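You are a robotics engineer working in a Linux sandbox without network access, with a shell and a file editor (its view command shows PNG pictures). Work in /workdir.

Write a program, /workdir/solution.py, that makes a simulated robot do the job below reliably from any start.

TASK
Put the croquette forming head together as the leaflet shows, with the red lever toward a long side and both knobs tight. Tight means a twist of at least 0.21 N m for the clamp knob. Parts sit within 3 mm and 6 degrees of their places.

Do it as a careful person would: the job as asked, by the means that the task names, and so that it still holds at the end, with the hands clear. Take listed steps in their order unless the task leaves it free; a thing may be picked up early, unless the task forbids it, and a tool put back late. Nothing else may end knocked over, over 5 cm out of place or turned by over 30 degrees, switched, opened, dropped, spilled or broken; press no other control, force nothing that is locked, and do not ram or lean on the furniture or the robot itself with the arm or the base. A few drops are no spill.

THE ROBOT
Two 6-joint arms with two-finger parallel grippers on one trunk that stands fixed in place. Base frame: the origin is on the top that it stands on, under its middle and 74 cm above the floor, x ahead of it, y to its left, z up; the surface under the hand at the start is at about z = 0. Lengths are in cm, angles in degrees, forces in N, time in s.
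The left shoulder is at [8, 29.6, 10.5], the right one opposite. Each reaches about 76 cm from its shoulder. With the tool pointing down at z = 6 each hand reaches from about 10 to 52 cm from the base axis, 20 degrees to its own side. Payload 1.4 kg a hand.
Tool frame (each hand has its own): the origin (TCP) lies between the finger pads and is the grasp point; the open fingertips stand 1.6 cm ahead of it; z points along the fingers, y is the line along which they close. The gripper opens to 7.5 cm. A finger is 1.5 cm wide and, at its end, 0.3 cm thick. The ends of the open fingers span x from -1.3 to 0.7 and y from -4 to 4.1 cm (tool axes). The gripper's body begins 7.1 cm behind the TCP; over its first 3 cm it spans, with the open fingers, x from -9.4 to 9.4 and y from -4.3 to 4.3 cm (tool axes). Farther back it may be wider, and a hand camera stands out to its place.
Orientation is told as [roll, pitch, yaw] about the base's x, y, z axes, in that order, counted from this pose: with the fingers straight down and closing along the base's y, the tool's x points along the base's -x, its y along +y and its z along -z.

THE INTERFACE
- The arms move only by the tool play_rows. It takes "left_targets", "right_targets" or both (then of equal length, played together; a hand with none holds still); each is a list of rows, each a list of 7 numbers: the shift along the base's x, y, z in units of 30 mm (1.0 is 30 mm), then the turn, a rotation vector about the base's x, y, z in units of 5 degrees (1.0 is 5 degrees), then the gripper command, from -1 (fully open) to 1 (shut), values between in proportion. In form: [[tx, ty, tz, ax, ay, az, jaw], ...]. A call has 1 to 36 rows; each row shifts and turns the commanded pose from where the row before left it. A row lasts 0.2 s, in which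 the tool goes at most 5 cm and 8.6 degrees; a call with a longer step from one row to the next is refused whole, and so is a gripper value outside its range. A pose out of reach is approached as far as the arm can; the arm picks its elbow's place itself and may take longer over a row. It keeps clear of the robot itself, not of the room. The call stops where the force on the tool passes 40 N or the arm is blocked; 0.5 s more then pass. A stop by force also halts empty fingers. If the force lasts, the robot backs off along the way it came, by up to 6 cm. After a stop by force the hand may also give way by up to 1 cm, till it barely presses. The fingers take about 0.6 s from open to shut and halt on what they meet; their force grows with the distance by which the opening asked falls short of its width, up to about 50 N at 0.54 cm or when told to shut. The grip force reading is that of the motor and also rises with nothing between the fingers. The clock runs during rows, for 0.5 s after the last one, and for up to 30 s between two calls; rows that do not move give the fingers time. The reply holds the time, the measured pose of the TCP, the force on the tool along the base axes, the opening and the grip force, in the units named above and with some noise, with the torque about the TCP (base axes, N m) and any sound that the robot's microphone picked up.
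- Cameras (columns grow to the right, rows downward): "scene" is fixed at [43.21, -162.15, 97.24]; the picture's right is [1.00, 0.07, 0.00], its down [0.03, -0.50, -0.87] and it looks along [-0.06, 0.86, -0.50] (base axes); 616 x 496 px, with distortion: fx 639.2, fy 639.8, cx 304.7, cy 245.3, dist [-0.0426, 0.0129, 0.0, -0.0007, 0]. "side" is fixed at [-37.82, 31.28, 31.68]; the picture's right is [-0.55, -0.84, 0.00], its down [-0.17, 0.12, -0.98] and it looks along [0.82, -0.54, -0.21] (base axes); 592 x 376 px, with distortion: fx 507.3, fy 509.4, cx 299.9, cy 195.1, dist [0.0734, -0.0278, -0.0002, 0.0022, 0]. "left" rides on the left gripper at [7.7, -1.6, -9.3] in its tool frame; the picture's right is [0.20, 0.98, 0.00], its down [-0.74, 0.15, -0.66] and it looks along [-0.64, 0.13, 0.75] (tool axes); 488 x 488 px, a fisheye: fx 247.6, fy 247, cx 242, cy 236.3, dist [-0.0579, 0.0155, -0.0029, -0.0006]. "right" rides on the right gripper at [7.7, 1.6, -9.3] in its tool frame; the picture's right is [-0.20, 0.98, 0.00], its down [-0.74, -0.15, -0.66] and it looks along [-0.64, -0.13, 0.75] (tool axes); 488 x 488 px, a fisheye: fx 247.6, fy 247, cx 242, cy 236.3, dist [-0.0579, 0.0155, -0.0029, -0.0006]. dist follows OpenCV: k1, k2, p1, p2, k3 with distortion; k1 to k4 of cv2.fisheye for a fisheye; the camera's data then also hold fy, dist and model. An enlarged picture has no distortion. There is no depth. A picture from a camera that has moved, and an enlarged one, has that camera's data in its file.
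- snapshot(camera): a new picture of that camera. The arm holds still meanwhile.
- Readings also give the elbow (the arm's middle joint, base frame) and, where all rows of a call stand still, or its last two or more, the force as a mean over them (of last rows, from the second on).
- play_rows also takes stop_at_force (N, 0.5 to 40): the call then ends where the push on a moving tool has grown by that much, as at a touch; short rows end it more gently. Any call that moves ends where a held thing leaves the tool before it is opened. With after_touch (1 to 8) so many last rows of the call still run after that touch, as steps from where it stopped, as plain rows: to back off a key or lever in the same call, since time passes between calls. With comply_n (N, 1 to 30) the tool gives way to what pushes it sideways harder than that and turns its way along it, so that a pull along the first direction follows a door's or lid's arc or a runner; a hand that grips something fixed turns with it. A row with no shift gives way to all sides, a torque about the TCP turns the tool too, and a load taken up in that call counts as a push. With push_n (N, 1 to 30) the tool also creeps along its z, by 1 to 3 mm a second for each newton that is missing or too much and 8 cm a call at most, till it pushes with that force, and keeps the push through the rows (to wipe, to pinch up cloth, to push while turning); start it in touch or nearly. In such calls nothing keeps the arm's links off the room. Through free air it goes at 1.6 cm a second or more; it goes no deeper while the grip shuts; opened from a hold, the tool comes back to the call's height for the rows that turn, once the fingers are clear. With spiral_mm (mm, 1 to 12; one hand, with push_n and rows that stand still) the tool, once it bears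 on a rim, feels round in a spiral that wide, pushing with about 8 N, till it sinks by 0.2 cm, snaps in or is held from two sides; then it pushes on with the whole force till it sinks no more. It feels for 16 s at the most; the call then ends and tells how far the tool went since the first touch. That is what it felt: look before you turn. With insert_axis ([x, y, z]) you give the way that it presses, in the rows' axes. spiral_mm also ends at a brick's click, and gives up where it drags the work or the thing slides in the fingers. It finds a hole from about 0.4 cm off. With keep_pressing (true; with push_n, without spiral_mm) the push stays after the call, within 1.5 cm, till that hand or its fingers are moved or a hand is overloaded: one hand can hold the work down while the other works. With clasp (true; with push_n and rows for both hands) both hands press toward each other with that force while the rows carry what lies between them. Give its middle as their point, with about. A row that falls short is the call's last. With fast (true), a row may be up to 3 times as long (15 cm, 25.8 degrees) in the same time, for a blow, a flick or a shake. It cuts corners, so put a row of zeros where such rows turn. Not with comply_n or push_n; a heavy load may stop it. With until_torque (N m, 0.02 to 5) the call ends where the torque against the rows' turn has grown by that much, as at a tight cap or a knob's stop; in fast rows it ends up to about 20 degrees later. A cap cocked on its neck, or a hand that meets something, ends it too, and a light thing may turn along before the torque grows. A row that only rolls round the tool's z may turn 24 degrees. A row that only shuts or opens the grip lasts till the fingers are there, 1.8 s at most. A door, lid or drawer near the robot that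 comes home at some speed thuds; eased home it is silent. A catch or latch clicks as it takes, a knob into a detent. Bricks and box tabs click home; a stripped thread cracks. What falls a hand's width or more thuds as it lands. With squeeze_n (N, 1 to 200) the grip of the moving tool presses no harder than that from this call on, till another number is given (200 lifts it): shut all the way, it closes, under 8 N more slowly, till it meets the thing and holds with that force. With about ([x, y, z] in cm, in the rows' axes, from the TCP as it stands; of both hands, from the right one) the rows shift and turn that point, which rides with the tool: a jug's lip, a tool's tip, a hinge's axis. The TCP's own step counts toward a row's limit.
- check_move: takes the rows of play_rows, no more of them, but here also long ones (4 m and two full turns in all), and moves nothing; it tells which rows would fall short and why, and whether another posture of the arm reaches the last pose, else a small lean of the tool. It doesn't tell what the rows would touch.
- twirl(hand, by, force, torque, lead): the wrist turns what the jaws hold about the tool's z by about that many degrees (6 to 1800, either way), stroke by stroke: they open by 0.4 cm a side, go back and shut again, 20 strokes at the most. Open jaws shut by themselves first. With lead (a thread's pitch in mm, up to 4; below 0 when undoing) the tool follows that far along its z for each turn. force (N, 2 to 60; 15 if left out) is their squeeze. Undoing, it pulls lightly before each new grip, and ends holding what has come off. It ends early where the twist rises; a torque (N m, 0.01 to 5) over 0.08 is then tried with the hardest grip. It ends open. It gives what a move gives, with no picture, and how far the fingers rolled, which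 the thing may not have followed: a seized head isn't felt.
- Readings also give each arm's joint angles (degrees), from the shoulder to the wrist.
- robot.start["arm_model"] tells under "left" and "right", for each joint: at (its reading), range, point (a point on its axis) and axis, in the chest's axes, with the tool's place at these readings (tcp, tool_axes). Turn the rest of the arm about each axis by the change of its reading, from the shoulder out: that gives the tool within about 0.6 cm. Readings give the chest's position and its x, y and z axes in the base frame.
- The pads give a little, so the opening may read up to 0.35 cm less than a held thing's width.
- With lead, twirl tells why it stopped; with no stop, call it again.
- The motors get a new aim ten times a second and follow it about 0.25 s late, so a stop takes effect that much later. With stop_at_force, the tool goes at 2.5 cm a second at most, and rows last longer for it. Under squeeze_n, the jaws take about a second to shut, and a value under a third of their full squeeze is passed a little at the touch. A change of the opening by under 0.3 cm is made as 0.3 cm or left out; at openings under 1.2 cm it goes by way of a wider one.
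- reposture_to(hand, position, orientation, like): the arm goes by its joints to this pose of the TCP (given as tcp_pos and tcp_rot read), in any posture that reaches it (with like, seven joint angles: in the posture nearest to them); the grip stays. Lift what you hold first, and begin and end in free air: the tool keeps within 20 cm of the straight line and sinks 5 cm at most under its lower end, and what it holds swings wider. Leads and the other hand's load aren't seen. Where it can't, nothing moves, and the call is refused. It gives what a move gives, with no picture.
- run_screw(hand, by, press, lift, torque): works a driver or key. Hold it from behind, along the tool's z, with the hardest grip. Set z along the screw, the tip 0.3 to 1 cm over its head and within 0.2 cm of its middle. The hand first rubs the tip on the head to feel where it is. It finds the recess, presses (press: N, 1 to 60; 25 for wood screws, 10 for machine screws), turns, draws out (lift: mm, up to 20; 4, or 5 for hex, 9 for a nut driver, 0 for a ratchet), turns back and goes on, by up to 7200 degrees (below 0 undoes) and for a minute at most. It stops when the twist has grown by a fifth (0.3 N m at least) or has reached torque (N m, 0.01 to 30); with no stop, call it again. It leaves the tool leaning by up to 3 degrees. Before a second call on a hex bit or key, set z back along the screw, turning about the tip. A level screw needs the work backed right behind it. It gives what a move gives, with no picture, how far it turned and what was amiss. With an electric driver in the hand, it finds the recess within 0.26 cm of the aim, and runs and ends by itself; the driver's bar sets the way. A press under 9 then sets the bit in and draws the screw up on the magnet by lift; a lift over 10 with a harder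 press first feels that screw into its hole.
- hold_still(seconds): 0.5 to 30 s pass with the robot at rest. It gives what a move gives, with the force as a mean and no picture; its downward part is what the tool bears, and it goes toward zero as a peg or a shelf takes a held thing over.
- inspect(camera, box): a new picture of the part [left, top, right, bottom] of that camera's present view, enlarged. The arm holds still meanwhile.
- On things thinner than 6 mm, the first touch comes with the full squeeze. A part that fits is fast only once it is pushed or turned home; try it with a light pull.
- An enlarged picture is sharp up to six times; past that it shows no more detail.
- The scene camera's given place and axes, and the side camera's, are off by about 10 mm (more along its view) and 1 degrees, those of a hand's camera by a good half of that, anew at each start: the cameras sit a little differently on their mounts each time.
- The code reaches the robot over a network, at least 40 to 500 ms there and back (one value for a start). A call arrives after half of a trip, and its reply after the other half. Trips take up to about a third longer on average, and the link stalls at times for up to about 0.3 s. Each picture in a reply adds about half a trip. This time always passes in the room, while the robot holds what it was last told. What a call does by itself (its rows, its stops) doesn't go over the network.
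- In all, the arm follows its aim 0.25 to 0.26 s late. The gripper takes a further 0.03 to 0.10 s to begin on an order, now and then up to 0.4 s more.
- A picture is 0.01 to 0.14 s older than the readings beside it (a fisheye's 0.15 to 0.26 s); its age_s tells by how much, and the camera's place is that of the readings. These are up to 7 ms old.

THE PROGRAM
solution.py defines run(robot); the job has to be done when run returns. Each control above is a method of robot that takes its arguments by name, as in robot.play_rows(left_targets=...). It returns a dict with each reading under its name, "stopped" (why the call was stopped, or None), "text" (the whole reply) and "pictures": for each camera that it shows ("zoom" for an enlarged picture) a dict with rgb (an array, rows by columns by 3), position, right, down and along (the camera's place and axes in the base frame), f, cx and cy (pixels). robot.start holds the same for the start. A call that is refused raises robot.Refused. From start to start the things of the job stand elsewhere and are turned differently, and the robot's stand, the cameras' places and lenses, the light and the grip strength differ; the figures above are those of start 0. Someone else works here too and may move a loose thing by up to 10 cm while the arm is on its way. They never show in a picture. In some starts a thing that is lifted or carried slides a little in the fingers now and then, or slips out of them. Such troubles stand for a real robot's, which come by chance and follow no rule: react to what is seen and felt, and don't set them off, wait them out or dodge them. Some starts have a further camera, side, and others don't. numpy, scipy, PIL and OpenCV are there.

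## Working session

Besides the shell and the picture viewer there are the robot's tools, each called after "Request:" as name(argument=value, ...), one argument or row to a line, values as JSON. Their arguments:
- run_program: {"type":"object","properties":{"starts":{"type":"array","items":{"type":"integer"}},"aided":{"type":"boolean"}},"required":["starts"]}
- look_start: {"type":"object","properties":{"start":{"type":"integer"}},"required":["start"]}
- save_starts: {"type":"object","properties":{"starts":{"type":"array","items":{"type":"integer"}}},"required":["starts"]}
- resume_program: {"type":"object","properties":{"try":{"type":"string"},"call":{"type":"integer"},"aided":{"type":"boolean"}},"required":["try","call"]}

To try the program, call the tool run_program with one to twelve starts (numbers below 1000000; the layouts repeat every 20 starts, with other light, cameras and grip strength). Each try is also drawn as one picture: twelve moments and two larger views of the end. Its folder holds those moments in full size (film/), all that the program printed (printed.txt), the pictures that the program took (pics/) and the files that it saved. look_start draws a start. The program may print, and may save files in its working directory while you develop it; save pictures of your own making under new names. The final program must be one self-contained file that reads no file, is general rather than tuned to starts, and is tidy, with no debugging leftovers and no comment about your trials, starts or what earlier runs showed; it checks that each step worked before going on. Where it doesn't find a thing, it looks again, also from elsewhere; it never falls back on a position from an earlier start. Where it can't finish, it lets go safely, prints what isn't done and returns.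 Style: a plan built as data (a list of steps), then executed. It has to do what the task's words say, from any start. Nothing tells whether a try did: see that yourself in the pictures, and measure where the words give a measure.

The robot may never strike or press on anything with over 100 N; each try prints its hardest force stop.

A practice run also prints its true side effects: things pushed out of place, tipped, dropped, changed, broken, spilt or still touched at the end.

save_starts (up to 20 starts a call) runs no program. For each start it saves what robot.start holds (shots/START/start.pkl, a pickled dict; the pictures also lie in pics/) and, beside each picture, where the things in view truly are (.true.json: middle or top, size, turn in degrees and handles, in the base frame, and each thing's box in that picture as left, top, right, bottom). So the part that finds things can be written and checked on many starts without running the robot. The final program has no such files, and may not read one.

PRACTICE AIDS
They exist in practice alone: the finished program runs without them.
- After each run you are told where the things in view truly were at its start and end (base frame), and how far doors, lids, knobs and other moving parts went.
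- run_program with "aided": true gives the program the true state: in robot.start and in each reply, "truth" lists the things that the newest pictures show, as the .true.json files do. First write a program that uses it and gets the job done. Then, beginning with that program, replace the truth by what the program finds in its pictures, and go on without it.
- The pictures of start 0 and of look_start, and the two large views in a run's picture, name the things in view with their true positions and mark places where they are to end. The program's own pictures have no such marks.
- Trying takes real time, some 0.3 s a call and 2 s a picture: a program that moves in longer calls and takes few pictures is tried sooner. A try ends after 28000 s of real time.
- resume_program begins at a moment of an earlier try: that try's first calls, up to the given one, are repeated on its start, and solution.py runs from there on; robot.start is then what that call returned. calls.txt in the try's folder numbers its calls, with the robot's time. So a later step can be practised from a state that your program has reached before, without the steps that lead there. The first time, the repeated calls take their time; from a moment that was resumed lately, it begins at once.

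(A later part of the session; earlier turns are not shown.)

Request:
run_program(
  starts=[100,101,102,103,104,105,106,107,108,109,110,111],
  aided=false,
)

```text
start 100: the program ran to its end; ended at 1619 s after 659 calls; force stops 0; side effects: none; picture: runs/033_start100/film.png
truly, at the start (base frame, cm): forming head plate middle [46.4, -19.6, 3.6], turned -47.0 degrees; iris jaw middle [26.9, -16.0, 1.5], turned -10.0 degrees; iris jaw middle [22.2, 13.5, 1.5], turned -157.0 degrees; iris jaw middle [34.5, -26.8, 1.5], turned -51.0 degrees; iris jaw middle [19.4, -24.0, 1.5], turned -50.0 degrees; iris jaw middle [37.2, -5.9, 1.5], turned -114.0 degrees; iris jaw middle [17.6, 3.3, 1.5], turned 127.0 degrees; drive ring middle [55.5, -37.0, 1.7], turned 128.0 degrees; bridge plate middle [28.1, -36.5, 0.5], turned -54.0 degrees; dough nozzle middle [63.2, -17.0, 1.7], turned -35.0 degrees; filling tube middle [65.5, -22.4, 2.2], turned -57.0 degrees; spacer sleeve middle [50.6, -8.5, 1.6], turned -139.0 degrees; spacer sleeve middle [44.9, -33.3, 1.6], turned 29.0 degrees; clamp knob middle [38.4, 5.9, 0.9], turned 59.0 degrees; clamp knob middle [26.8, 1.6, 0.9], turned 175.0 degrees; forming head leaflet middle [56.6, 11.5, 13.3], turned -44.0 degrees
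truly, at the end (base frame, cm): forming head plate middle [46.4, -19.6, 3.6], turned -46.0 degrees; iris jaw middle [49.1, -21.3, 3.1], turned -47.0 degrees; iris jaw middle [46.4, -16.6, 3.1], turned 74.0 degrees; iris jaw middle [46.3, -22.8, 3.1], turned -106.0 degrees; iris jaw middle [49.1, -18.1, 3.1], turned 14.0 degrees; iris jaw middle [43.7, -21.2, 3.1], turned -167.0 degrees; iris jaw middle [43.6, -18.1, 3.1], turned 133.0 degrees; drive ring middle [47.8, -18.3, 4.7], turned 134.0 degrees; bridge plate middle [46.4, -19.7, 5.3], turned -47.0 degrees; dough nozzle middle [46.3, -19.7, 6.6], turned 16.0 degrees; filling tube middle [46.4, -19.7, 7.5], turned -89.0 degrees; spacer sleeve middle [41.0, -14.0, 3.2], turned -125.0 degrees; spacer sleeve middle [51.8, -25.3, 3.2], turned 38.0 degrees; clamp knob middle [41.0, -14.0, 6.7], turned 6.0 degrees; clamp knob middle [51.7, -25.3, 6.7], turned 102.0 degrees
The forming head is put together.

start 101: the program ran to its end; ended at 1906 s after 758 calls; force stops 0; side effects: none; picture: runs/033_start101/film.png
truly, at the start (base frame, cm): forming head plate middle [42.2, -20.5, 3.6], turned -44.0 degrees; iris jaw middle [7.5, -11.6, 1.5], turned 111.0 degrees; iris jaw middle [13.0, -1.9, 1.5], turned 78.0 degrees; iris jaw middle [27.2, 0.6, 1.5], turned 85.0 degrees; iris jaw middle [14.2, -23.8, 1.5], turned 109.0 degrees; iris jaw middle [39.3, -1.2, 1.5], turned -12.0 degrees; iris jaw middle [32.4, 7.3, 1.5], turned -135.0 degrees; drive ring middle [56.6, -32.1, 1.7], turned 131.0 degrees; bridge plate middle [35.1, -42.4, 0.5], turned -44.0 degrees; dough nozzle middle [66.1, -18.2, 1.7], turned -145.0 degrees; filling tube middle [21.9, -22.2, 2.2], turned -55.0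 degrees; spacer sleeve middle [49.0, -9.3, 1.6], turned 158.0 degrees; spacer sleeve middle [33.4, -27.0, 1.6], turned 145.0 degrees; clamp knob middle [23.8, -7.9, 0.9], turned -16.0 degrees; clamp knob middle [41.5, -37.3, 0.9], turned -32.0 degrees; forming head leaflet middle [53.6, 9.8, 13.3], turned -45.0 degrees
truly, at the end (base frame, cm): forming head plate middle [42.2, -20.5, 3.6], turned -44.0 degrees; iris jaw middle [39.3, -19.0, 3.1], turned 136.0 degrees; iris jaw middle [44.8, -22.0, 3.1], turned -43.0 degrees; iris jaw middle [44.7, -18.8, 3.1], turned 16.0 degrees; iris jaw middle [42.0, -17.4, 3.1], turned 75.0 degrees; iris jaw middle [42.2, -23.6, 3.1], turned -103.0 degrees; iris jaw middle [39.4, -22.1, 3.1], turned -164.0 degrees; drive ring middle [43.6, -19.1, 4.7], turned 135.0 degrees; bridge plate middle [42.1, -20.5, 5.3], turned -44.0 degrees; dough nozzle middle [42.2, -20.5, 6.6], turned -147.0 degrees; filling tube middle [42.1, -20.5, 7.5], turned 163.0 degrees; spacer sleeve middle [36.6, -15.0, 3.2], turned 135.0 degrees; spacer sleeve middle [47.8, -25.9, 3.2], turned 148.0 degrees; clamp knob middle [47.8, -25.9, 6.7], turned -87.0 degrees; clamp knob middle [36.6, -15.1, 6.7], turned -20.0 degrees
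filling tube in the nozzle: something has been moved
filling tube in the nozzle: the arm stopped (stopped in row 5 (right hand): the held thing left the tool; the commanded pose is now the measured one)
The forming head is put together.

start 102: the program ran to its end; ended at 1527 s after 700 calls; force stops 0; side effects: none; picture: runs/033_start102/film.png
truly, at the start (base frame, cm): forming head plate middle [38.0, -13.6, 3.6], turned -56.0 degrees; iris jaw middle [19.2, -8.4, 1.5], turned 74.0 degrees; iris jaw middle [24.2, 13.9, 1.5], turned 123.0 degrees; iris jaw middle [20.2, 6.0, 1.5], turned -125.0 degrees; iris jaw middle [12.4, -17.8, 1.5], turned -93.0 degrees; iris jaw middle [34.7, 8.2, 1.5], turned -38.0 degrees; iris jaw middle [27.7, -0.3, 1.5], turned 39.0 degrees; drive ring middle [59.6, -24.7, 1.7], turned 125.0 degrees; bridge plate middle [22.7, -25.8, 0.5], turned 49.0 degrees; dough nozzle middle [66.9, -10.6, 1.7], turned 17.0 degrees; filling tube middle [31.8, -27.3, 2.2], turned -80.0 degrees; spacer sleeve middle [40.1, -39.0, 1.6], turned -29.0 degrees; spacer sleeve middle [47.5, -40.7, 1.6], turned -107.0 degrees; clamp knob middle [42.1, 2.6, 0.9], turned -163.0 degrees; clamp knob middle [49.3, -1.3, 0.9], turned 59.0 degrees; forming head leaflet middle [53.9, 15.5, 13.3], turned -46.0 degrees
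truly, at the end (base frame, cm): forming head plate middle [37.9, -13.6, 3.6], turned -56.0 degrees; iris jaw middle [40.8, -12.6, 3.1], turned 6.0 degrees; iris jaw middle [38.5, -10.6, 3.1], turned 65.0 degrees; iris jaw middle [35.5, -11.7, 3.1], turned 124.0 degrees; iris jaw middle [35.0, -14.8, 3.1], turned -175.0 degrees; iris jaw middle [37.4, -16.8, 3.1], turned -115.0 degrees; iris jaw middle [40.3, -15.7, 3.1], turned -55.0 degrees; drive ring middle [39.7, -12.5, 4.7], turned 124.0 degrees; bridge plate middle [37.9, -13.6, 5.3], turned -56.0 degrees; dough nozzle middle [37.9, -13.6, 6.6], turned 26.0 degrees; filling tube middle [38.0, -13.5, 7.5], turned -54.0 degrees; spacer sleeve middle [42.4, -20.1, 3.2], turned 14.0 degrees; spacer sleeve middle [33.6, -7.1, 3.2], turned -54.0 degrees; clamp knob middle [42.3, -20.1, 6.7], turned 141.0 degrees; clamp knob middle [33.6, -7.2, 6.7], turned 31.0 degrees
drive ring over the pegs: the arm stopped (stopped in row 5 (right hand): the held thing left the tool; the commanded pose is now the measured one)
The forming head is put together.

start 103: the program ran to its end; ended at 1647 s after 702 calls; force stops 0; side effects: none; picture: runs/033_start103/film.png
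truly, at the start (base frame, cm): forming head plate middle [46.1, -14.4, 3.6], turned -117.0 degrees; iris jaw middle [41.5, 8.2, 1.5], turned -30.0 degrees; iris jaw middle [30.3, -9.6, 1.5], turned 81.0 degrees; iris jaw middle [16.9, 11.4, 1.5], turned -27.0 degrees; iris jaw middle [17.4, -2.9, 1.5], turned -142.0 degrees; iris jaw middle [34.1, 2.5, 1.5], turned 74.0 degrees; iris jaw middle [28.4, 10.5, 1.5], turned -120.0 degrees; drive ring middle [54.6, -32.4, 1.7], turned -35.0 degrees; bridge plate middle [26.0, -34.9, 0.5], turned -56.0 degrees; dough nozzle middle [43.8, -41.7, 1.7], turned 77.0 degrees; filling tube middle [15.2, -10.5, 2.2], turned 80.0 degrees; spacer sleeve middle [51.6, -0.4, 1.6], turned -73.0 degrees; spacer sleeve middle [32.0, -26.6, 1.6], turned -62.0 degrees; clamp knob middle [32.1, 16.1, 0.9], turned 51.0 degrees; clamp knob middle [60.8, -18.4, 0.9], turned 67.0 degrees; forming head leaflet middle [53.7, 16.9, 13.3], turned -45.0 degrees
truly, at the end (base frame, cm): forming head plate middle [46.1, -14.4, 3.6], turned -118.0 degrees; iris jaw middle [48.3, -16.5, 3.1], turned -56.0 degrees; iris jaw middle [46.6, -11.3, 3.1], turned 62.0 degrees; iris jaw middle [45.3, -17.4, 3.1], turned -114.0 degrees; iris jaw middle [43.7, -12.3, 3.1], turned 122.0 degrees; iris jaw middle [49.0, -13.4, 3.1], turned 3.0 degrees; iris jaw middle [43.0, -15.4, 3.1], turned -179.0 degrees; drive ring middle [47.8, -15.4, 4.7], turned 62.0 degrees; bridge plate middle [46.1, -14.3, 5.3], turned 62.0 degrees; dough nozzle middle [46.1, -14.4, 6.6], turned 118.0 degrees; filling tube middle [46.1, -14.4, 7.5], turned 38.0 degrees; spacer sleeve middle [49.7, -7.4, 3.2], turned -75.0 degrees; spacer sleeve middle [42.5, -21.3, 3.2], turned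 -56.0 degrees; clamp knob middle [42.5, -21.3, 6.7], turned -24.0 degrees; clamp knob middle [49.7, -7.4, 6.7], turned 42.0 degrees
The forming head is put together.

start 104: the program ran to its end; ended at 1562 s after 660 calls; force stops 0; side effects: none; picture: runs/033_start104/film.png
truly, at the start (base frame, cm): forming head plate middle [45.2, -30.2, 3.6], turned -43.0 degrees; iris jaw middle [29.5, -3.8, 1.5], turned 144.0 degrees; iris jaw middle [35.9, 1.5, 1.5], turned 52.0 degrees; iris jaw middle [25.1, -10.3, 1.5], turned 133.0 degrees; iris jaw middle [28.2, -22.9, 1.5], turned 39.0 degrees; iris jaw middle [33.7, -15.7, 1.5], turned -124.0 degrees; iris jaw middle [42.2, -4.8, 1.5], turned 151.0 degrees; drive ring middle [61.3, -39.9, 1.7], turned 131.0 degrees; bridge plate middle [27.0, -43.6, 0.5], turned 7.0 degrees; dough nozzle middle [61.3, -24.3, 1.7], turned -49.0 degrees; filling tube middle [56.1, -19.1, 2.2], turned -61.0 degrees; spacer sleeve middle [48.4, -44.7, 1.6], turned -179.0 degrees; spacer sleeve middle [41.6, -55.5, 1.6], turned 146.0 degrees; clamp knob middle [23.6, -27.9, 0.9], turned 165.0 degrees; clamp knob middle [46.3, -12.2, 0.9], turned 172.0 degrees; forming head leaflet middle [61.7, 2.1, 13.3], turned -45.0 degrees
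truly, at the end (base frame, cm): forming head plate middle [45.2, -30.1, 3.6], turned -43.0 degrees; iris jaw middle [42.4, -28.8, 3.1], turned 138.0 degrees; iris jaw middle [45.4, -33.2, 3.1], turned -102.0 degrees; iris jaw middle [47.8, -28.4, 3.1], turned 18.0 degrees; iris jaw middle [48.1, -31.5, 3.1], turned -43.0 degrees; iris jaw middle [42.6, -31.9, 3.1], turned -162.0 degrees; iris jaw middle [45.0, -27.0, 3.1], turned 77.0 degrees; drive ring middle [55.1, -35.8, 4.4], turned 115.0 degrees; bridge plate middle [27.0, -43.6, 0.5], turned 7.0 degrees; dough nozzle middle [61.3, -24.3, 1.7], turned -49.0 degrees; filling tube middle [56.1, -19.1, 2.2], turned -61.0 degrees; spacer sleeve middle [48.4, -44.7, 1.6], turned -179.0 degrees; spacer sleeve middle [41.6, -55.5, 1.6], turned 146.0 degrees; clamp knob middle [23.6, -27.9, 0.9], turned 165.0 degrees; clamp knob middle [46.3, -12.2, 0.9], turned 172.0 degrees
drive ring over the pegs: the arm stopped (stopped in row 11 (right hand): the held thing left the tool; the commanded pose is now the measured one)
drive ring over the pegs: no ring was found
drive ring over the pegs: no ring was found
drive ring over the pegs: no ring was found
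drive ring over the pegs: no ring was found
drive ring over the pegs: no ring was found
drive ring over the pegs: no ring was found
Not done: drive ring over the pegs; first sleeve on its stud; second sleeve on its stud; bridge on the studs; first knob on its stud; first knob screwed tight; second knob on its stud; second knob screwed tight; nozzle in the bridge; filling tube in the nozzle

start 105: the program ran to its end; ended at 1395 s after 608 calls; force stops 0; side effects: none; picture: runs/033_start105/film.png
truly, at the start (base frame, cm): forming head plate middle [36.1, -13.5, 3.6], turned -48.0 degrees; iris jaw middle [12.6, -15.3, 1.5], turned 110.0 degrees; iris jaw middle [33.5, 13.3, 1.5], turned -151.0 degrees; iris jaw middle [18.6, -2.1, 1.5], turned 46.0 degrees; iris jaw middle [25.9, 6.0, 1.5], turned 35.0 degrees; iris jaw middle [10.9, 12.6, 1.5], turned -18.0 degrees; iris jaw middle [50.3, -4.0, 1.5], turned -133.0 degrees; drive ring middle [51.0, -23.6, 1.7], turned 137.0 degrees; bridge plate middle [30.3, -38.6, 0.5], turned 147.0 degrees; dough nozzle middle [58.2, -13.4, 1.7], turned 174.0 degrees; filling tube middle [56.5, -6.8, 2.2], turned 28.0 degrees; spacer sleeve middle [61.0, -25.8, 1.6], turned 93.0 degrees; spacer sleeve middle [20.7, -13.1, 1.6], turned -107.0 degrees; clamp knob middle [24.1, -17.3, 0.9], turned 156.0 degrees; clamp knob middle [44.0, 0.5, 0.9], turned 142.0 degrees; forming head leaflet middle [53.6, 16.9, 13.3], turned -45.0 degrees
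truly, at the end (base frame, cm): forming head plate middle [36.0, -13.5, 3.6], turned -48.0 degrees; iris jaw middle [33.4, -11.9, 3.1], turned 132.0 degrees; iris jaw middle [36.1, -10.4, 3.1], turned 71.0 degrees; iris jaw middle [38.7, -15.2, 3.1], turned -49.0 degrees; iris jaw middle [35.9, -16.7, 3.1], turned -108.0 degrees; iris jaw middle [33.3, -15.1, 3.1], turned -168.0 degrees; iris jaw middle [38.7, -12.1, 3.1], turned 13.0 degrees; drive ring middle [37.6, -12.2, 4.7], turned 132.0 degrees; bridge plate middle [36.0, -13.5, 5.3], turned 132.0 degrees; dough nozzle middle [36.0, -13.5, 6.6], turned -179.0 degrees; filling tube middle [36.0, -13.5, 7.5], turned 30.0 degrees; spacer sleeve middle [30.9, -7.7, 3.2], turned 120.0 degrees; spacer sleeve middle [41.2, -19.4, 3.2], turned -156.0 degrees; clamp knob middle [41.2, -19.4, 6.7], turned 112.0 degrees; clamp knob middle [30.8, -7.7, 6.7], turned 119.0 degrees
The forming head is put together.

start 106: the program ran to its end; ended at 1681 s after 682 calls; force stops 0; side effects: none; picture: runs/033_start106/film.png
truly, at the start (base frame, cm): forming head plate middle [40.4, -12.4, 3.6], turned -40.0 degrees; iris jaw middle [12.2, 2.5, 1.5], turned 91.0 degrees; iris jaw middle [23.9, -18.6, 1.5], turned 144.0 degrees; iris jaw middle [20.8, 12.0, 1.5], turned -67.0 degrees; iris jaw middle [27.5, -0.6, 1.5], turned 24.0 degrees; iris jaw middle [49.6, -4.7, 1.5], turned 48.0 degrees; iris jaw middle [32.8, 12.6, 1.5], turned -152.0 degrees; drive ring middle [55.0, -28.1, 1.7], turned -112.0 degrees; bridge plate middle [24.8, -32.0, 0.5], turned 32.0 degrees; dough nozzle middle [34.0, -36.3, 1.7], turned 19.0 degrees; filling tube middle [43.3, 4.6, 2.2], turned -135.0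 degrees; spacer sleeve middle [37.6, -26.5, 1.6], turned -47.0 degrees; spacer sleeve middle [49.1, -38.9, 1.6], turned -97.0 degrees; clamp knob middle [62.3, -8.4, 0.9], turned -105.0 degrees; clamp knob middle [18.0, -10.2, 0.9], turned 127.0 degrees; forming head leaflet middle [52.2, 16.5, 13.3], turned -45.0 degrees
truly, at the end (base frame, cm): forming head plate middle [40.4, -12.4, 3.6], turned -40.0 degrees; iris jaw middle [42.8, -10.5, 3.1], turned 20.0 degrees; iris jaw middle [37.5, -11.1, 3.1], turned 139.0 degrees; iris jaw middle [40.7, -15.4, 3.1], turned -99.0 degrees; iris jaw middle [43.2, -13.6, 3.1], turned -40.0 degrees; iris jaw middle [40.0, -9.2, 3.1], turned 79.0 degrees; iris jaw middle [37.8, -14.2, 3.1], turned -160.0 degrees; drive ring middle [38.9, -13.9, 4.7], turned -40.0 degrees; bridge plate middle [40.3, -12.3, 5.3], turned -41.0 degrees; dough nozzle middle [40.4, -12.3, 6.6], turned 59.0 degrees; filling tube middle [40.4, -12.2, 7.5], turned -149.0 degrees; spacer sleeve middle [46.4, -17.4, 3.2], turned -61.0 degrees; spacer sleeve middle [34.5, -7.3, 3.2], turned -47.0 degrees; clamp knob middle [34.4, -7.3, 6.7], turned -150.0 degrees; clamp knob middle [46.3, -17.4, 6.7], turned 62.0 degrees
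The forming head is put together.

start 107: the program ran to its end; ended at 1715 s after 758 calls; force stops 0; side effects: none; picture: runs/033_start107/film.png
truly, at the start (base frame, cm): forming head plate middle [46.5, -17.2, 3.6], turned -37.0 degrees; iris jaw middle [18.0, -33.2, 1.5], turned -95.0 degrees; iris jaw middle [22.6, -20.8, 1.5], turned -139.0 degrees; iris jaw middle [31.8, 10.6, 1.5], turned -103.0 degrees; iris jaw middle [30.3, -11.4, 1.5], turned -156.0 degrees; iris jaw middle [61.3, -11.6, 1.5], turned -135.0 degrees; iris jaw middle [40.0, -1.7, 1.5], turned -40.0 degrees; drive ring middle [62.9, -34.0, 1.7], turned -100.0 degrees; bridge plate middle [37.6, -29.9, 0.5], turned -44.0 degrees; dough nozzle middle [66.3, -16.4, 1.7], turned -114.0 degrees; filling tube middle [55.0, -4.4, 2.2], turned 3.0 degrees; spacer sleeve middle [36.4, -36.7, 1.6], turned 129.0 degrees; spacer sleeve middle [46.2, -41.8, 1.6], turned -120.0 degrees; clamp knob middle [30.9, -0.2, 0.9], turned -65.0 degrees; clamp knob middle [52.4, -43.5, 0.9], turned -62.0 degrees; forming head leaflet middle [58.4, 11.7, 13.3], turned -44.0 degrees
truly, at the end (base frame, cm): forming head plate middle [46.5, -17.2, 3.6], turned -37.0 degrees; iris jaw middle [48.9, -15.3, 3.1], turned 25.0 degrees; iris jaw middle [49.4, -18.4, 3.1], turned -36.0 degrees; iris jaw middle [47.0, -20.4, 3.1], turned -96.0 degrees; iris jaw middle [43.6, -16.2, 3.1], turned 142.0 degrees; iris jaw middle [46.0, -14.2, 3.1], turned 83.0 degrees; iris jaw middle [44.1, -19.3, 3.1], turned -157.0 degrees; drive ring middle [47.8, -15.6, 4.7], turned 143.0 degrees; bridge plate middle [46.5, -17.3, 5.3], turned -37.0 degrees; dough nozzle middle [46.6, -17.2,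 6.6], turned -148.0 degrees; filling tube middle [46.6, -17.2, 7.5], turned -4.0 degrees; spacer sleeve middle [52.8, -22.0, 3.2], turned 149.0 degrees; spacer sleeve middle [40.3, -12.5, 3.2], turned -82.0 degrees; clamp knob middle [52.7, -21.9, 6.7], turned -135.0 degrees; clamp knob middle [40.3, -12.6, 6.7], turned -38.0 degrees
jaw 2 on its pin: something has been moved
The forming head is put together.

start 108: the program ran to its end; ended at 1834 s after 783 calls; force stops 0; side effects: none; picture: runs/033_start108/film.png
truly, at the start (base frame, cm): forming head plate middle [50.6, -18.7, 3.6], turned -42.0 degrees; iris jaw middle [17.2, -24.8, 1.5], turned 140.0 degrees; iris jaw middle [34.8, -9.6, 1.5], turned 39.0 degrees; iris jaw middle [25.0, -15.6, 1.5], turned -21.0 degrees; iris jaw middle [29.5, 13.4, 1.5], turned 167.0 degrees; iris jaw middle [44.5, -0.1, 1.5], turned 165.0 degrees; iris jaw middle [35.8, 4.0, 1.5], turned 114.0 degrees; drive ring middle [62.6, -31.8, 1.7], turned 141.0 degrees; bridge plate middle [39.9, -29.1, 0.5], turned -40.0 degrees; dough nozzle middle [51.1, -41.0, 1.7], turned 78.0 degrees; filling tube middle [20.7, -6.3, 2.2], turned 62.0 degrees; spacer sleeve middle [38.3, -47.2, 1.6], turned -98.0 degrees; spacer sleeve middle [51.2, -48.6, 1.6], turned -25.0 degrees; clamp knob middle [38.4, -39.1, 0.9], turned -1.0 degrees; clamp knob middle [74.1, -19.7, 0.9], turned 152.0 degrees; forming head leaflet middle [58.6, 10.2, 13.3], turned -44.0 degrees
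truly, at the end (base frame, cm): forming head plate middle [50.6, -18.7, 3.6], turned -42.0 degrees; iris jaw middle [53.3, -20.1, 3.1], turned -40.0 degrees; iris jaw middle [50.8, -21.8, 3.1], turned -100.0 degrees; iris jaw middle [48.0, -20.5, 3.1], turned -163.0 degrees; iris jaw middle [53.1, -17.0, 3.1], turned 20.0 degrees; iris jaw middle [50.3, -15.6, 3.1], turned 77.0 degrees; iris jaw middle [47.7, -17.4, 3.1], turned 137.0 degrees; drive ring middle [51.9, -17.2, 4.7], turned 138.0 degrees; bridge plate middle [50.7, -18.7, 5.3], turned -42.0 degrees; dough nozzle middle [50.7, -18.6, 6.6], turned 105.0 degrees; filling tube middle [50.7, -18.6, 7.5], turned 16.0 degrees; spacer sleeve middle [56.5, -23.9, 3.2], turned -62.0 degrees; spacer sleeve middle [44.8, -13.5, 3.2], turned 19.0 degrees; clamp knob middle [56.4, -23.9, 6.7], turned -5.0 degrees; clamp knob middle [44.8, -13.5, 6.7], turned 164.0 degrees
jaw 5 on its pin: the arm stopped (stopped in row 10 (right hand): the held thing left the tool; the commanded pose is now the measured one)
The forming head is put together.

start 109: the program ran to its end; ended at 1468 s after 661 calls; force stops 0; side effects: none; picture: runs/033_start109/film.png
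truly, at the start (base frame, cm): forming head plate middle [42.0, -12.5, 3.6], turned -34.0 degrees; iris jaw middle [15.9, -20.0, 1.5], turned -102.0 degrees; iris jaw middle [18.8, 1.5, 1.5], turned 92.0 degrees; iris jaw middle [42.3, 7.1, 1.5], turned -127.0 degrees; iris jaw middle [9.2, -11.9, 1.5], turned 85.0 degrees; iris jaw middle [28.1, 7.5, 1.5], turned -60.0 degrees; iris jaw middle [21.8, -10.0, 1.5], turned 38.0 degrees; drive ring middle [54.8, -24.8, 1.7], turned 135.0 degrees; bridge plate middle [30.5, -21.7, 0.5], turned -42.0 degrees; dough nozzle middle [61.0, -11.3, 1.7], turned 92.0 degrees; filling tube middle [50.6, -2.7, 2.2], turned -109.0 degrees; spacer sleeve middle [43.4, -32.2, 1.6], turned 106.0 degrees; spacer sleeve middle [50.2, -35.0, 1.6], turned 38.0 degrees; clamp knob middle [27.1, 18.9, 0.9], turned 167.0 degrees; clamp knob middle [24.3, -26.2, 0.9], turned -179.0 degrees; forming head leaflet middle [53.6, 16.9, 13.3], turned -45.0 degrees
truly, at the end (base frame, cm): forming head plate middle [41.9, -12.5, 3.6], turned -34.0 degrees; iris jaw middle [39.0, -11.6, 3.1], turned 146.0 degrees; iris jaw middle [44.3, -10.4, 3.1], turned 27.0 degrees; iris jaw middle [39.6, -14.7, 3.1], turned -154.0 degrees; iris jaw middle [41.3, -9.5, 3.1], turned 87.0 degrees; iris jaw middle [44.9, -13.5, 3.1], turned -32.0 degrees; iris jaw middle [42.6, -15.6, 3.1], turned -94.0 degrees; drive ring middle [43.2, -10.8, 4.7], turned 146.0 degrees; bridge plate middle [41.9, -12.5, 5.3], turned -34.0 degrees; dough nozzle middle [41.9, -12.5, 6.6], turned 55.0 degrees; filling tube middle [41.9, -12.5, 7.5], turned -104.0 degrees; spacer sleeve middle [48.4, -16.9, 3.2], turned 123.0 degrees; spacer sleeve middle [35.5, -8.1, 3.2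], turned 79.0 degrees; clamp knob middle [35.5, -8.1, 6.7], turned 111.0 degrees; clamp knob middle [48.4, -16.8, 6.7], turned 175.0 degrees
jaw 2 on its pin: something has been moved
The forming head is put together.

start 110: the program ran to its end; ended at 1550 s after 596 calls; force stops 0; side effects: none; picture: runs/033_start110/film.png
truly, at the start (base frame, cm): forming head plate middle [39.2, -14.3, 3.6], turned -43.0 degrees; iris jaw middle [12.9, -13.9, 1.5], turned -173.0 degrees; iris jaw middle [19.8, 17.9, 1.5], turned 43.0 degrees; iris jaw middle [16.2, -4.8, 1.5], turned -137.0 degrees; iris jaw middle [26.8, -4.1, 1.5], turned 29.0 degrees; iris jaw middle [42.3, 4.0, 1.5], turned -37.0 degrees; iris jaw middle [29.9, 6.4, 1.5], turned 161.0 degrees; drive ring middle [60.8, -19.9, 1.7], turned 145.0 degrees; bridge plate middle [31.8, -26.4, 0.5], turned -42.0 degrees; dough nozzle middle [47.3, -28.7, 1.7], turned -104.0 degrees; filling tube middle [47.7, -5.0, 2.2], turned 50.0 degrees; spacer sleeve middle [55.6, -32.5, 1.6], turned -150.0 degrees; spacer sleeve middle [27.1, -43.1, 1.6], turned 157.0 degrees; clamp knob middle [54.4, -8.3, 0.9], turned -73.0 degrees; clamp knob middle [33.6, 14.6, 0.9], turned -49.0 degrees; forming head leaflet middle [54.5, 15.8, 13.3], turned -45.0 degrees
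truly, at the end (base frame, cm): forming head plate middle [39.2, -14.3, 3.6], turned -43.0 degrees; iris jaw middle [36.5, -12.9, 3.1], turned 136.0 degrees; iris jaw middle [41.8, -12.6, 3.1], turned 16.0 degrees; iris jaw middle [36.6, -16.0, 3.1], turned -164.0 degrees; iris jaw middle [39.4, -17.4, 3.1], turned -103.0 degrees; iris jaw middle [42.0, -15.7, 3.1], turned -43.0 degrees; iris jaw middle [39.0, -11.1, 3.1], turned 77.0 degrees; drive ring middle [40.6, -12.8, 4.7], turned 137.0 degrees; bridge plate middle [39.3, -14.3, 5.3], turned -43.0 degrees; dough nozzle middle [39.3, -14.3, 6.6], turned -78.0 degrees; filling tube middle [39.3, -14.3, 7.5], turned 41.0 degrees; spacer sleeve middle [33.6, -8.9, 3.2], turned -112.0 degrees; spacer sleeve middle [44.9, -19.7, 3.2], turned -173.0 degrees; clamp knob middle [33.5, -8.9, 6.7], turned -88.0 degrees; clamp knob middle [44.9, -19.7, 6.7], turned -118.0 degrees
The forming head is put together.

start 111: the program ran to its end; ended at 1411 s after 613 calls; force stops 0; side effects: none; picture: runs/033_start111/film.png
truly, at the start (base frame, cm): forming head plate middle [40.6, -12.2, 3.6], turned -44.0 degrees; iris jaw middle [18.8, -4.4, 1.5], turned -154.0 degrees; iris jaw middle [50.5, -2.2, 1.5], turned -33.0 degrees; iris jaw middle [15.4, -18.4, 1.5], turned -92.0 degrees; iris jaw middle [16.2, 13.0, 1.5], turned -90.0 degrees; iris jaw middle [28.5, -0.9, 1.5], turned -151.0 degrees; iris jaw middle [26.0, 9.3, 1.5], turned 12.0 degrees; drive ring middle [56.7, -25.8, 1.7], turned 129.0 degrees; bridge plate middle [31.1, -18.8, 0.5], turned -43.0 degrees; dough nozzle middle [35.6, -39.5, 1.7], turned -131.0 degrees; filling tube middle [41.4, 2.4, 2.2], turned -105.0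 degrees; spacer sleeve middle [44.3, -31.5, 1.6], turned -84.0 degrees; spacer sleeve middle [23.3, -32.8, 1.6], turned 107.0 degrees; clamp knob middle [28.8, -36.5, 0.9], turned 93.0 degrees; clamp knob middle [58.4, -9.1, 0.9], turned 10.0 degrees; forming head leaflet middle [55.2, 15.7, 13.3], turned -48.0 degrees
truly, at the end (base frame, cm): forming head plate middle [40.5, -12.2, 3.6], turned -44.0 degrees; iris jaw middle [37.8, -10.8, 3.1], turned 137.0 degrees; iris jaw middle [43.1, -10.5, 3.1], turned 17.0 degrees; iris jaw middle [43.3, -13.6, 3.1], turned -43.0 degrees; iris jaw middle [40.4, -9.1, 3.1], turned 76.0 degrees; iris jaw middle [37.9, -13.9, 3.1], turned -164.0 degrees; iris jaw middle [40.7, -15.3, 3.1], turned -104.0 degrees; drive ring middle [42.1, -10.7, 4.7], turned 137.0 degrees; bridge plate middle [40.6, -12.2, 5.3], turned -44.0 degrees; dough nozzle middle [40.7, -12.2, 6.6], turned -85.0 degrees; filling tube middle [40.7, -12.3, 7.5], turned -124.0 degrees; spacer sleeve middle [46.2, -17.6, 3.2], turned -64.0 degrees; spacer sleeve middle [34.9, -6.8, 3.2], turned -174.0 degrees; clamp knob middle [46.2, -17.6, 6.7], turned 99.0 degrees; clamp knob middle [34.9, -6.8, 6.7], turned 7.0 degrees
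drive ring over the pegs: something has been moved
The forming head is put together.
```

View /workdir/runs/033_start104/film.png

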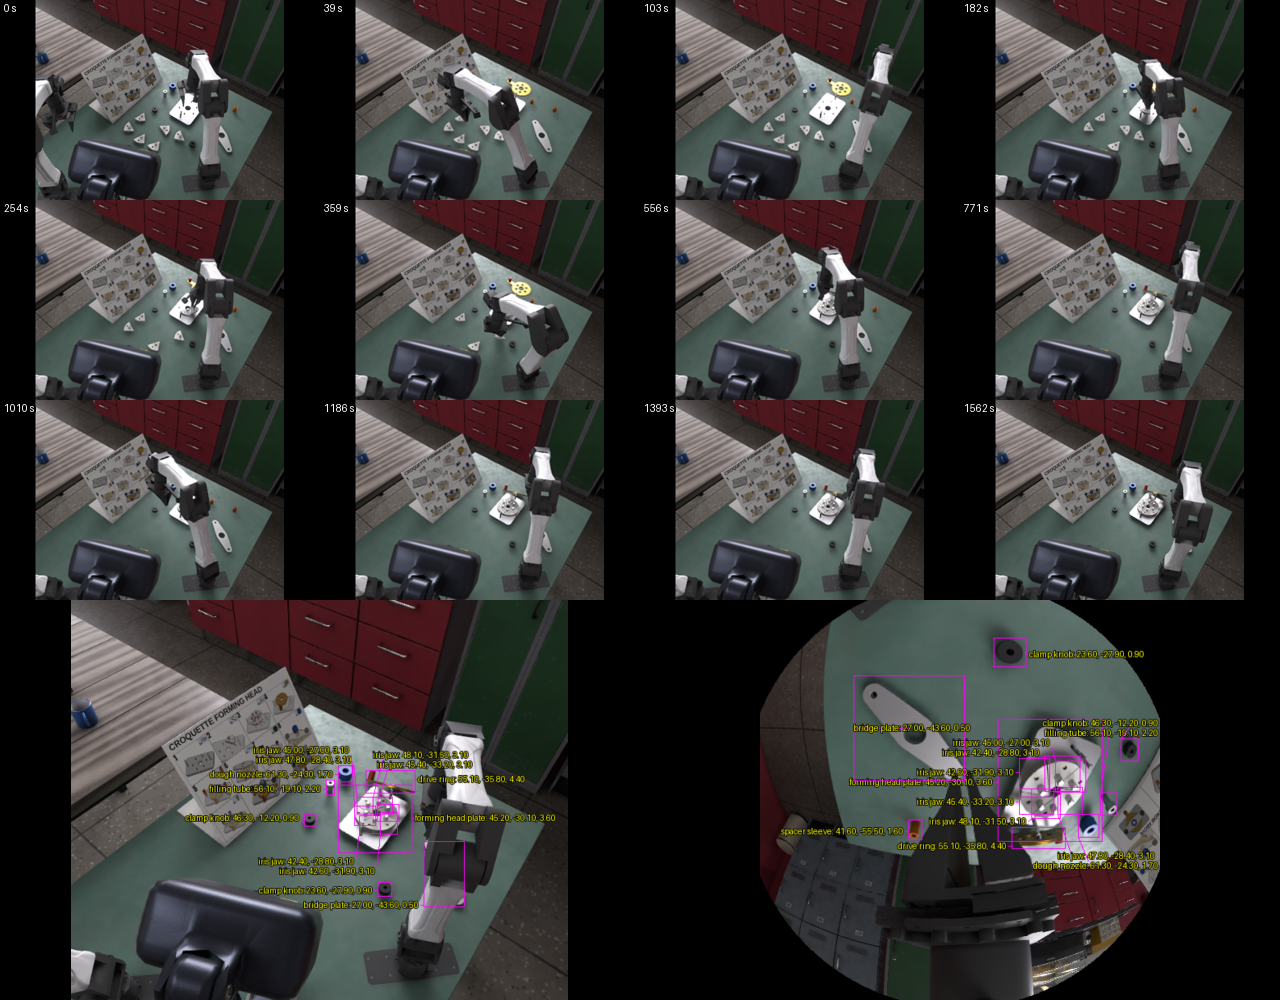

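```bash
cd /workdir; ls runs/033_start104 runs/033_start104/film | head -40; ls runs/033_start104/pics | wc -l; grep -n "left the tool" -B6 -A3 runs/033_start104/calls.txt | cut -c1-260 | head -40
```

```text
runs/033_start104:
calls.txt
film
film.png
pics
printed.txt
solution.py

runs/033_start104/film:
00_0s.png
01_39s.png
02_103s.png
03_182s.png
04_254s.png
05_359s.png
06_556s.png
07_771s.png
08_1010s.png
09_1186s.png
10_1393s.png
11_1562s.png
610
```

```bash
cd /workdir/runs/033_start104; sed -n 225,262p calls.txt | cut -c1-200; ls pics | sed -n 180,260p | tr '\n' ' '
```

```text
225 523.6 s play_rows
226 523.9 s inspect
227 526.0 s play_rows
228 527.9 s play_rows
229 529.7 s play_rows
230 531.6 s play_rows
231 533.4 s play_rows
232 533.8 s inspect
233 537.7 s play_rows
234 538.7 s play_rows
235 540.1 s play_rows
236 542.6 s play_rows
237 542.9 s snapshot
238 546.5 s play_rows
239 546.8 s snapshot
240 552.1 s play_rows
241 552.5 s snapshot
242 556.1 s play_rows
243 556.5 s snapshot
244 560.3 s play_rows
245 560.7 s snapshot
246 565.3 s play_rows
247 565.6 s snapshot
248 569.5 s play_rows
249 569.8 s snapshot
250 573.5 s play_rows
251 573.9 s snapshot
252 577.3 s play_rows
253 577.6 s snapshot
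254 582.6 s play_rows
255 583.0 s snapshot
256 586.8 s play_rows
257 587.1 s snapshot
258 591.0 s play_rows
259 591.4 s snapshot
260 595.4 s play_rows
261 595.7 s snapshot
262 601.2 s play_rows
258_zoom.png 260_zoom.json 260_zoom.png 262_zoom.json 262_zoom.png 269_zoom.json 269_zoom.png 274_right.json 274_right.png 276_right.json 276_right.png 278_right.json 278_right.png 281_right.json 281_right.png 283_right.json 283_right.png 285_right.json 285_right.png 287_right.json 287_right.png 289_right.json 289_right.png 291_right.json 291_right.png 293_right.json 293_right.png 296_right.json 296_right.png 298_right.json 298_right.png 300_right.json 300_right.png 302_right.json 302_right.png 304_right.json 304_right.png 306_right.json 306_right.png 308_right.json 308_right.png 311_right.json 311_right.png 313_right.json 313_right.png 315_right.json 315_right.png 317_right.json 317_right.png 319_right.json 319_right.png 321_right.json 321_right.png 323_right.json 323_right.png 326_right.json 326_right.png 328_right.json 328_right.png 330_right.json 330_right.png 332_right.json 332_right.png 334_right.json 334_right.png 336_right.json 336_right.png 338_right.json 338_right.png 340_right.json 340_right.png 343_right.json 343_right.png 345_right.json 345_right.png 347_right.json 347_right.png 349_right.json 349_right.png 351_right.json 351_right.png 
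```

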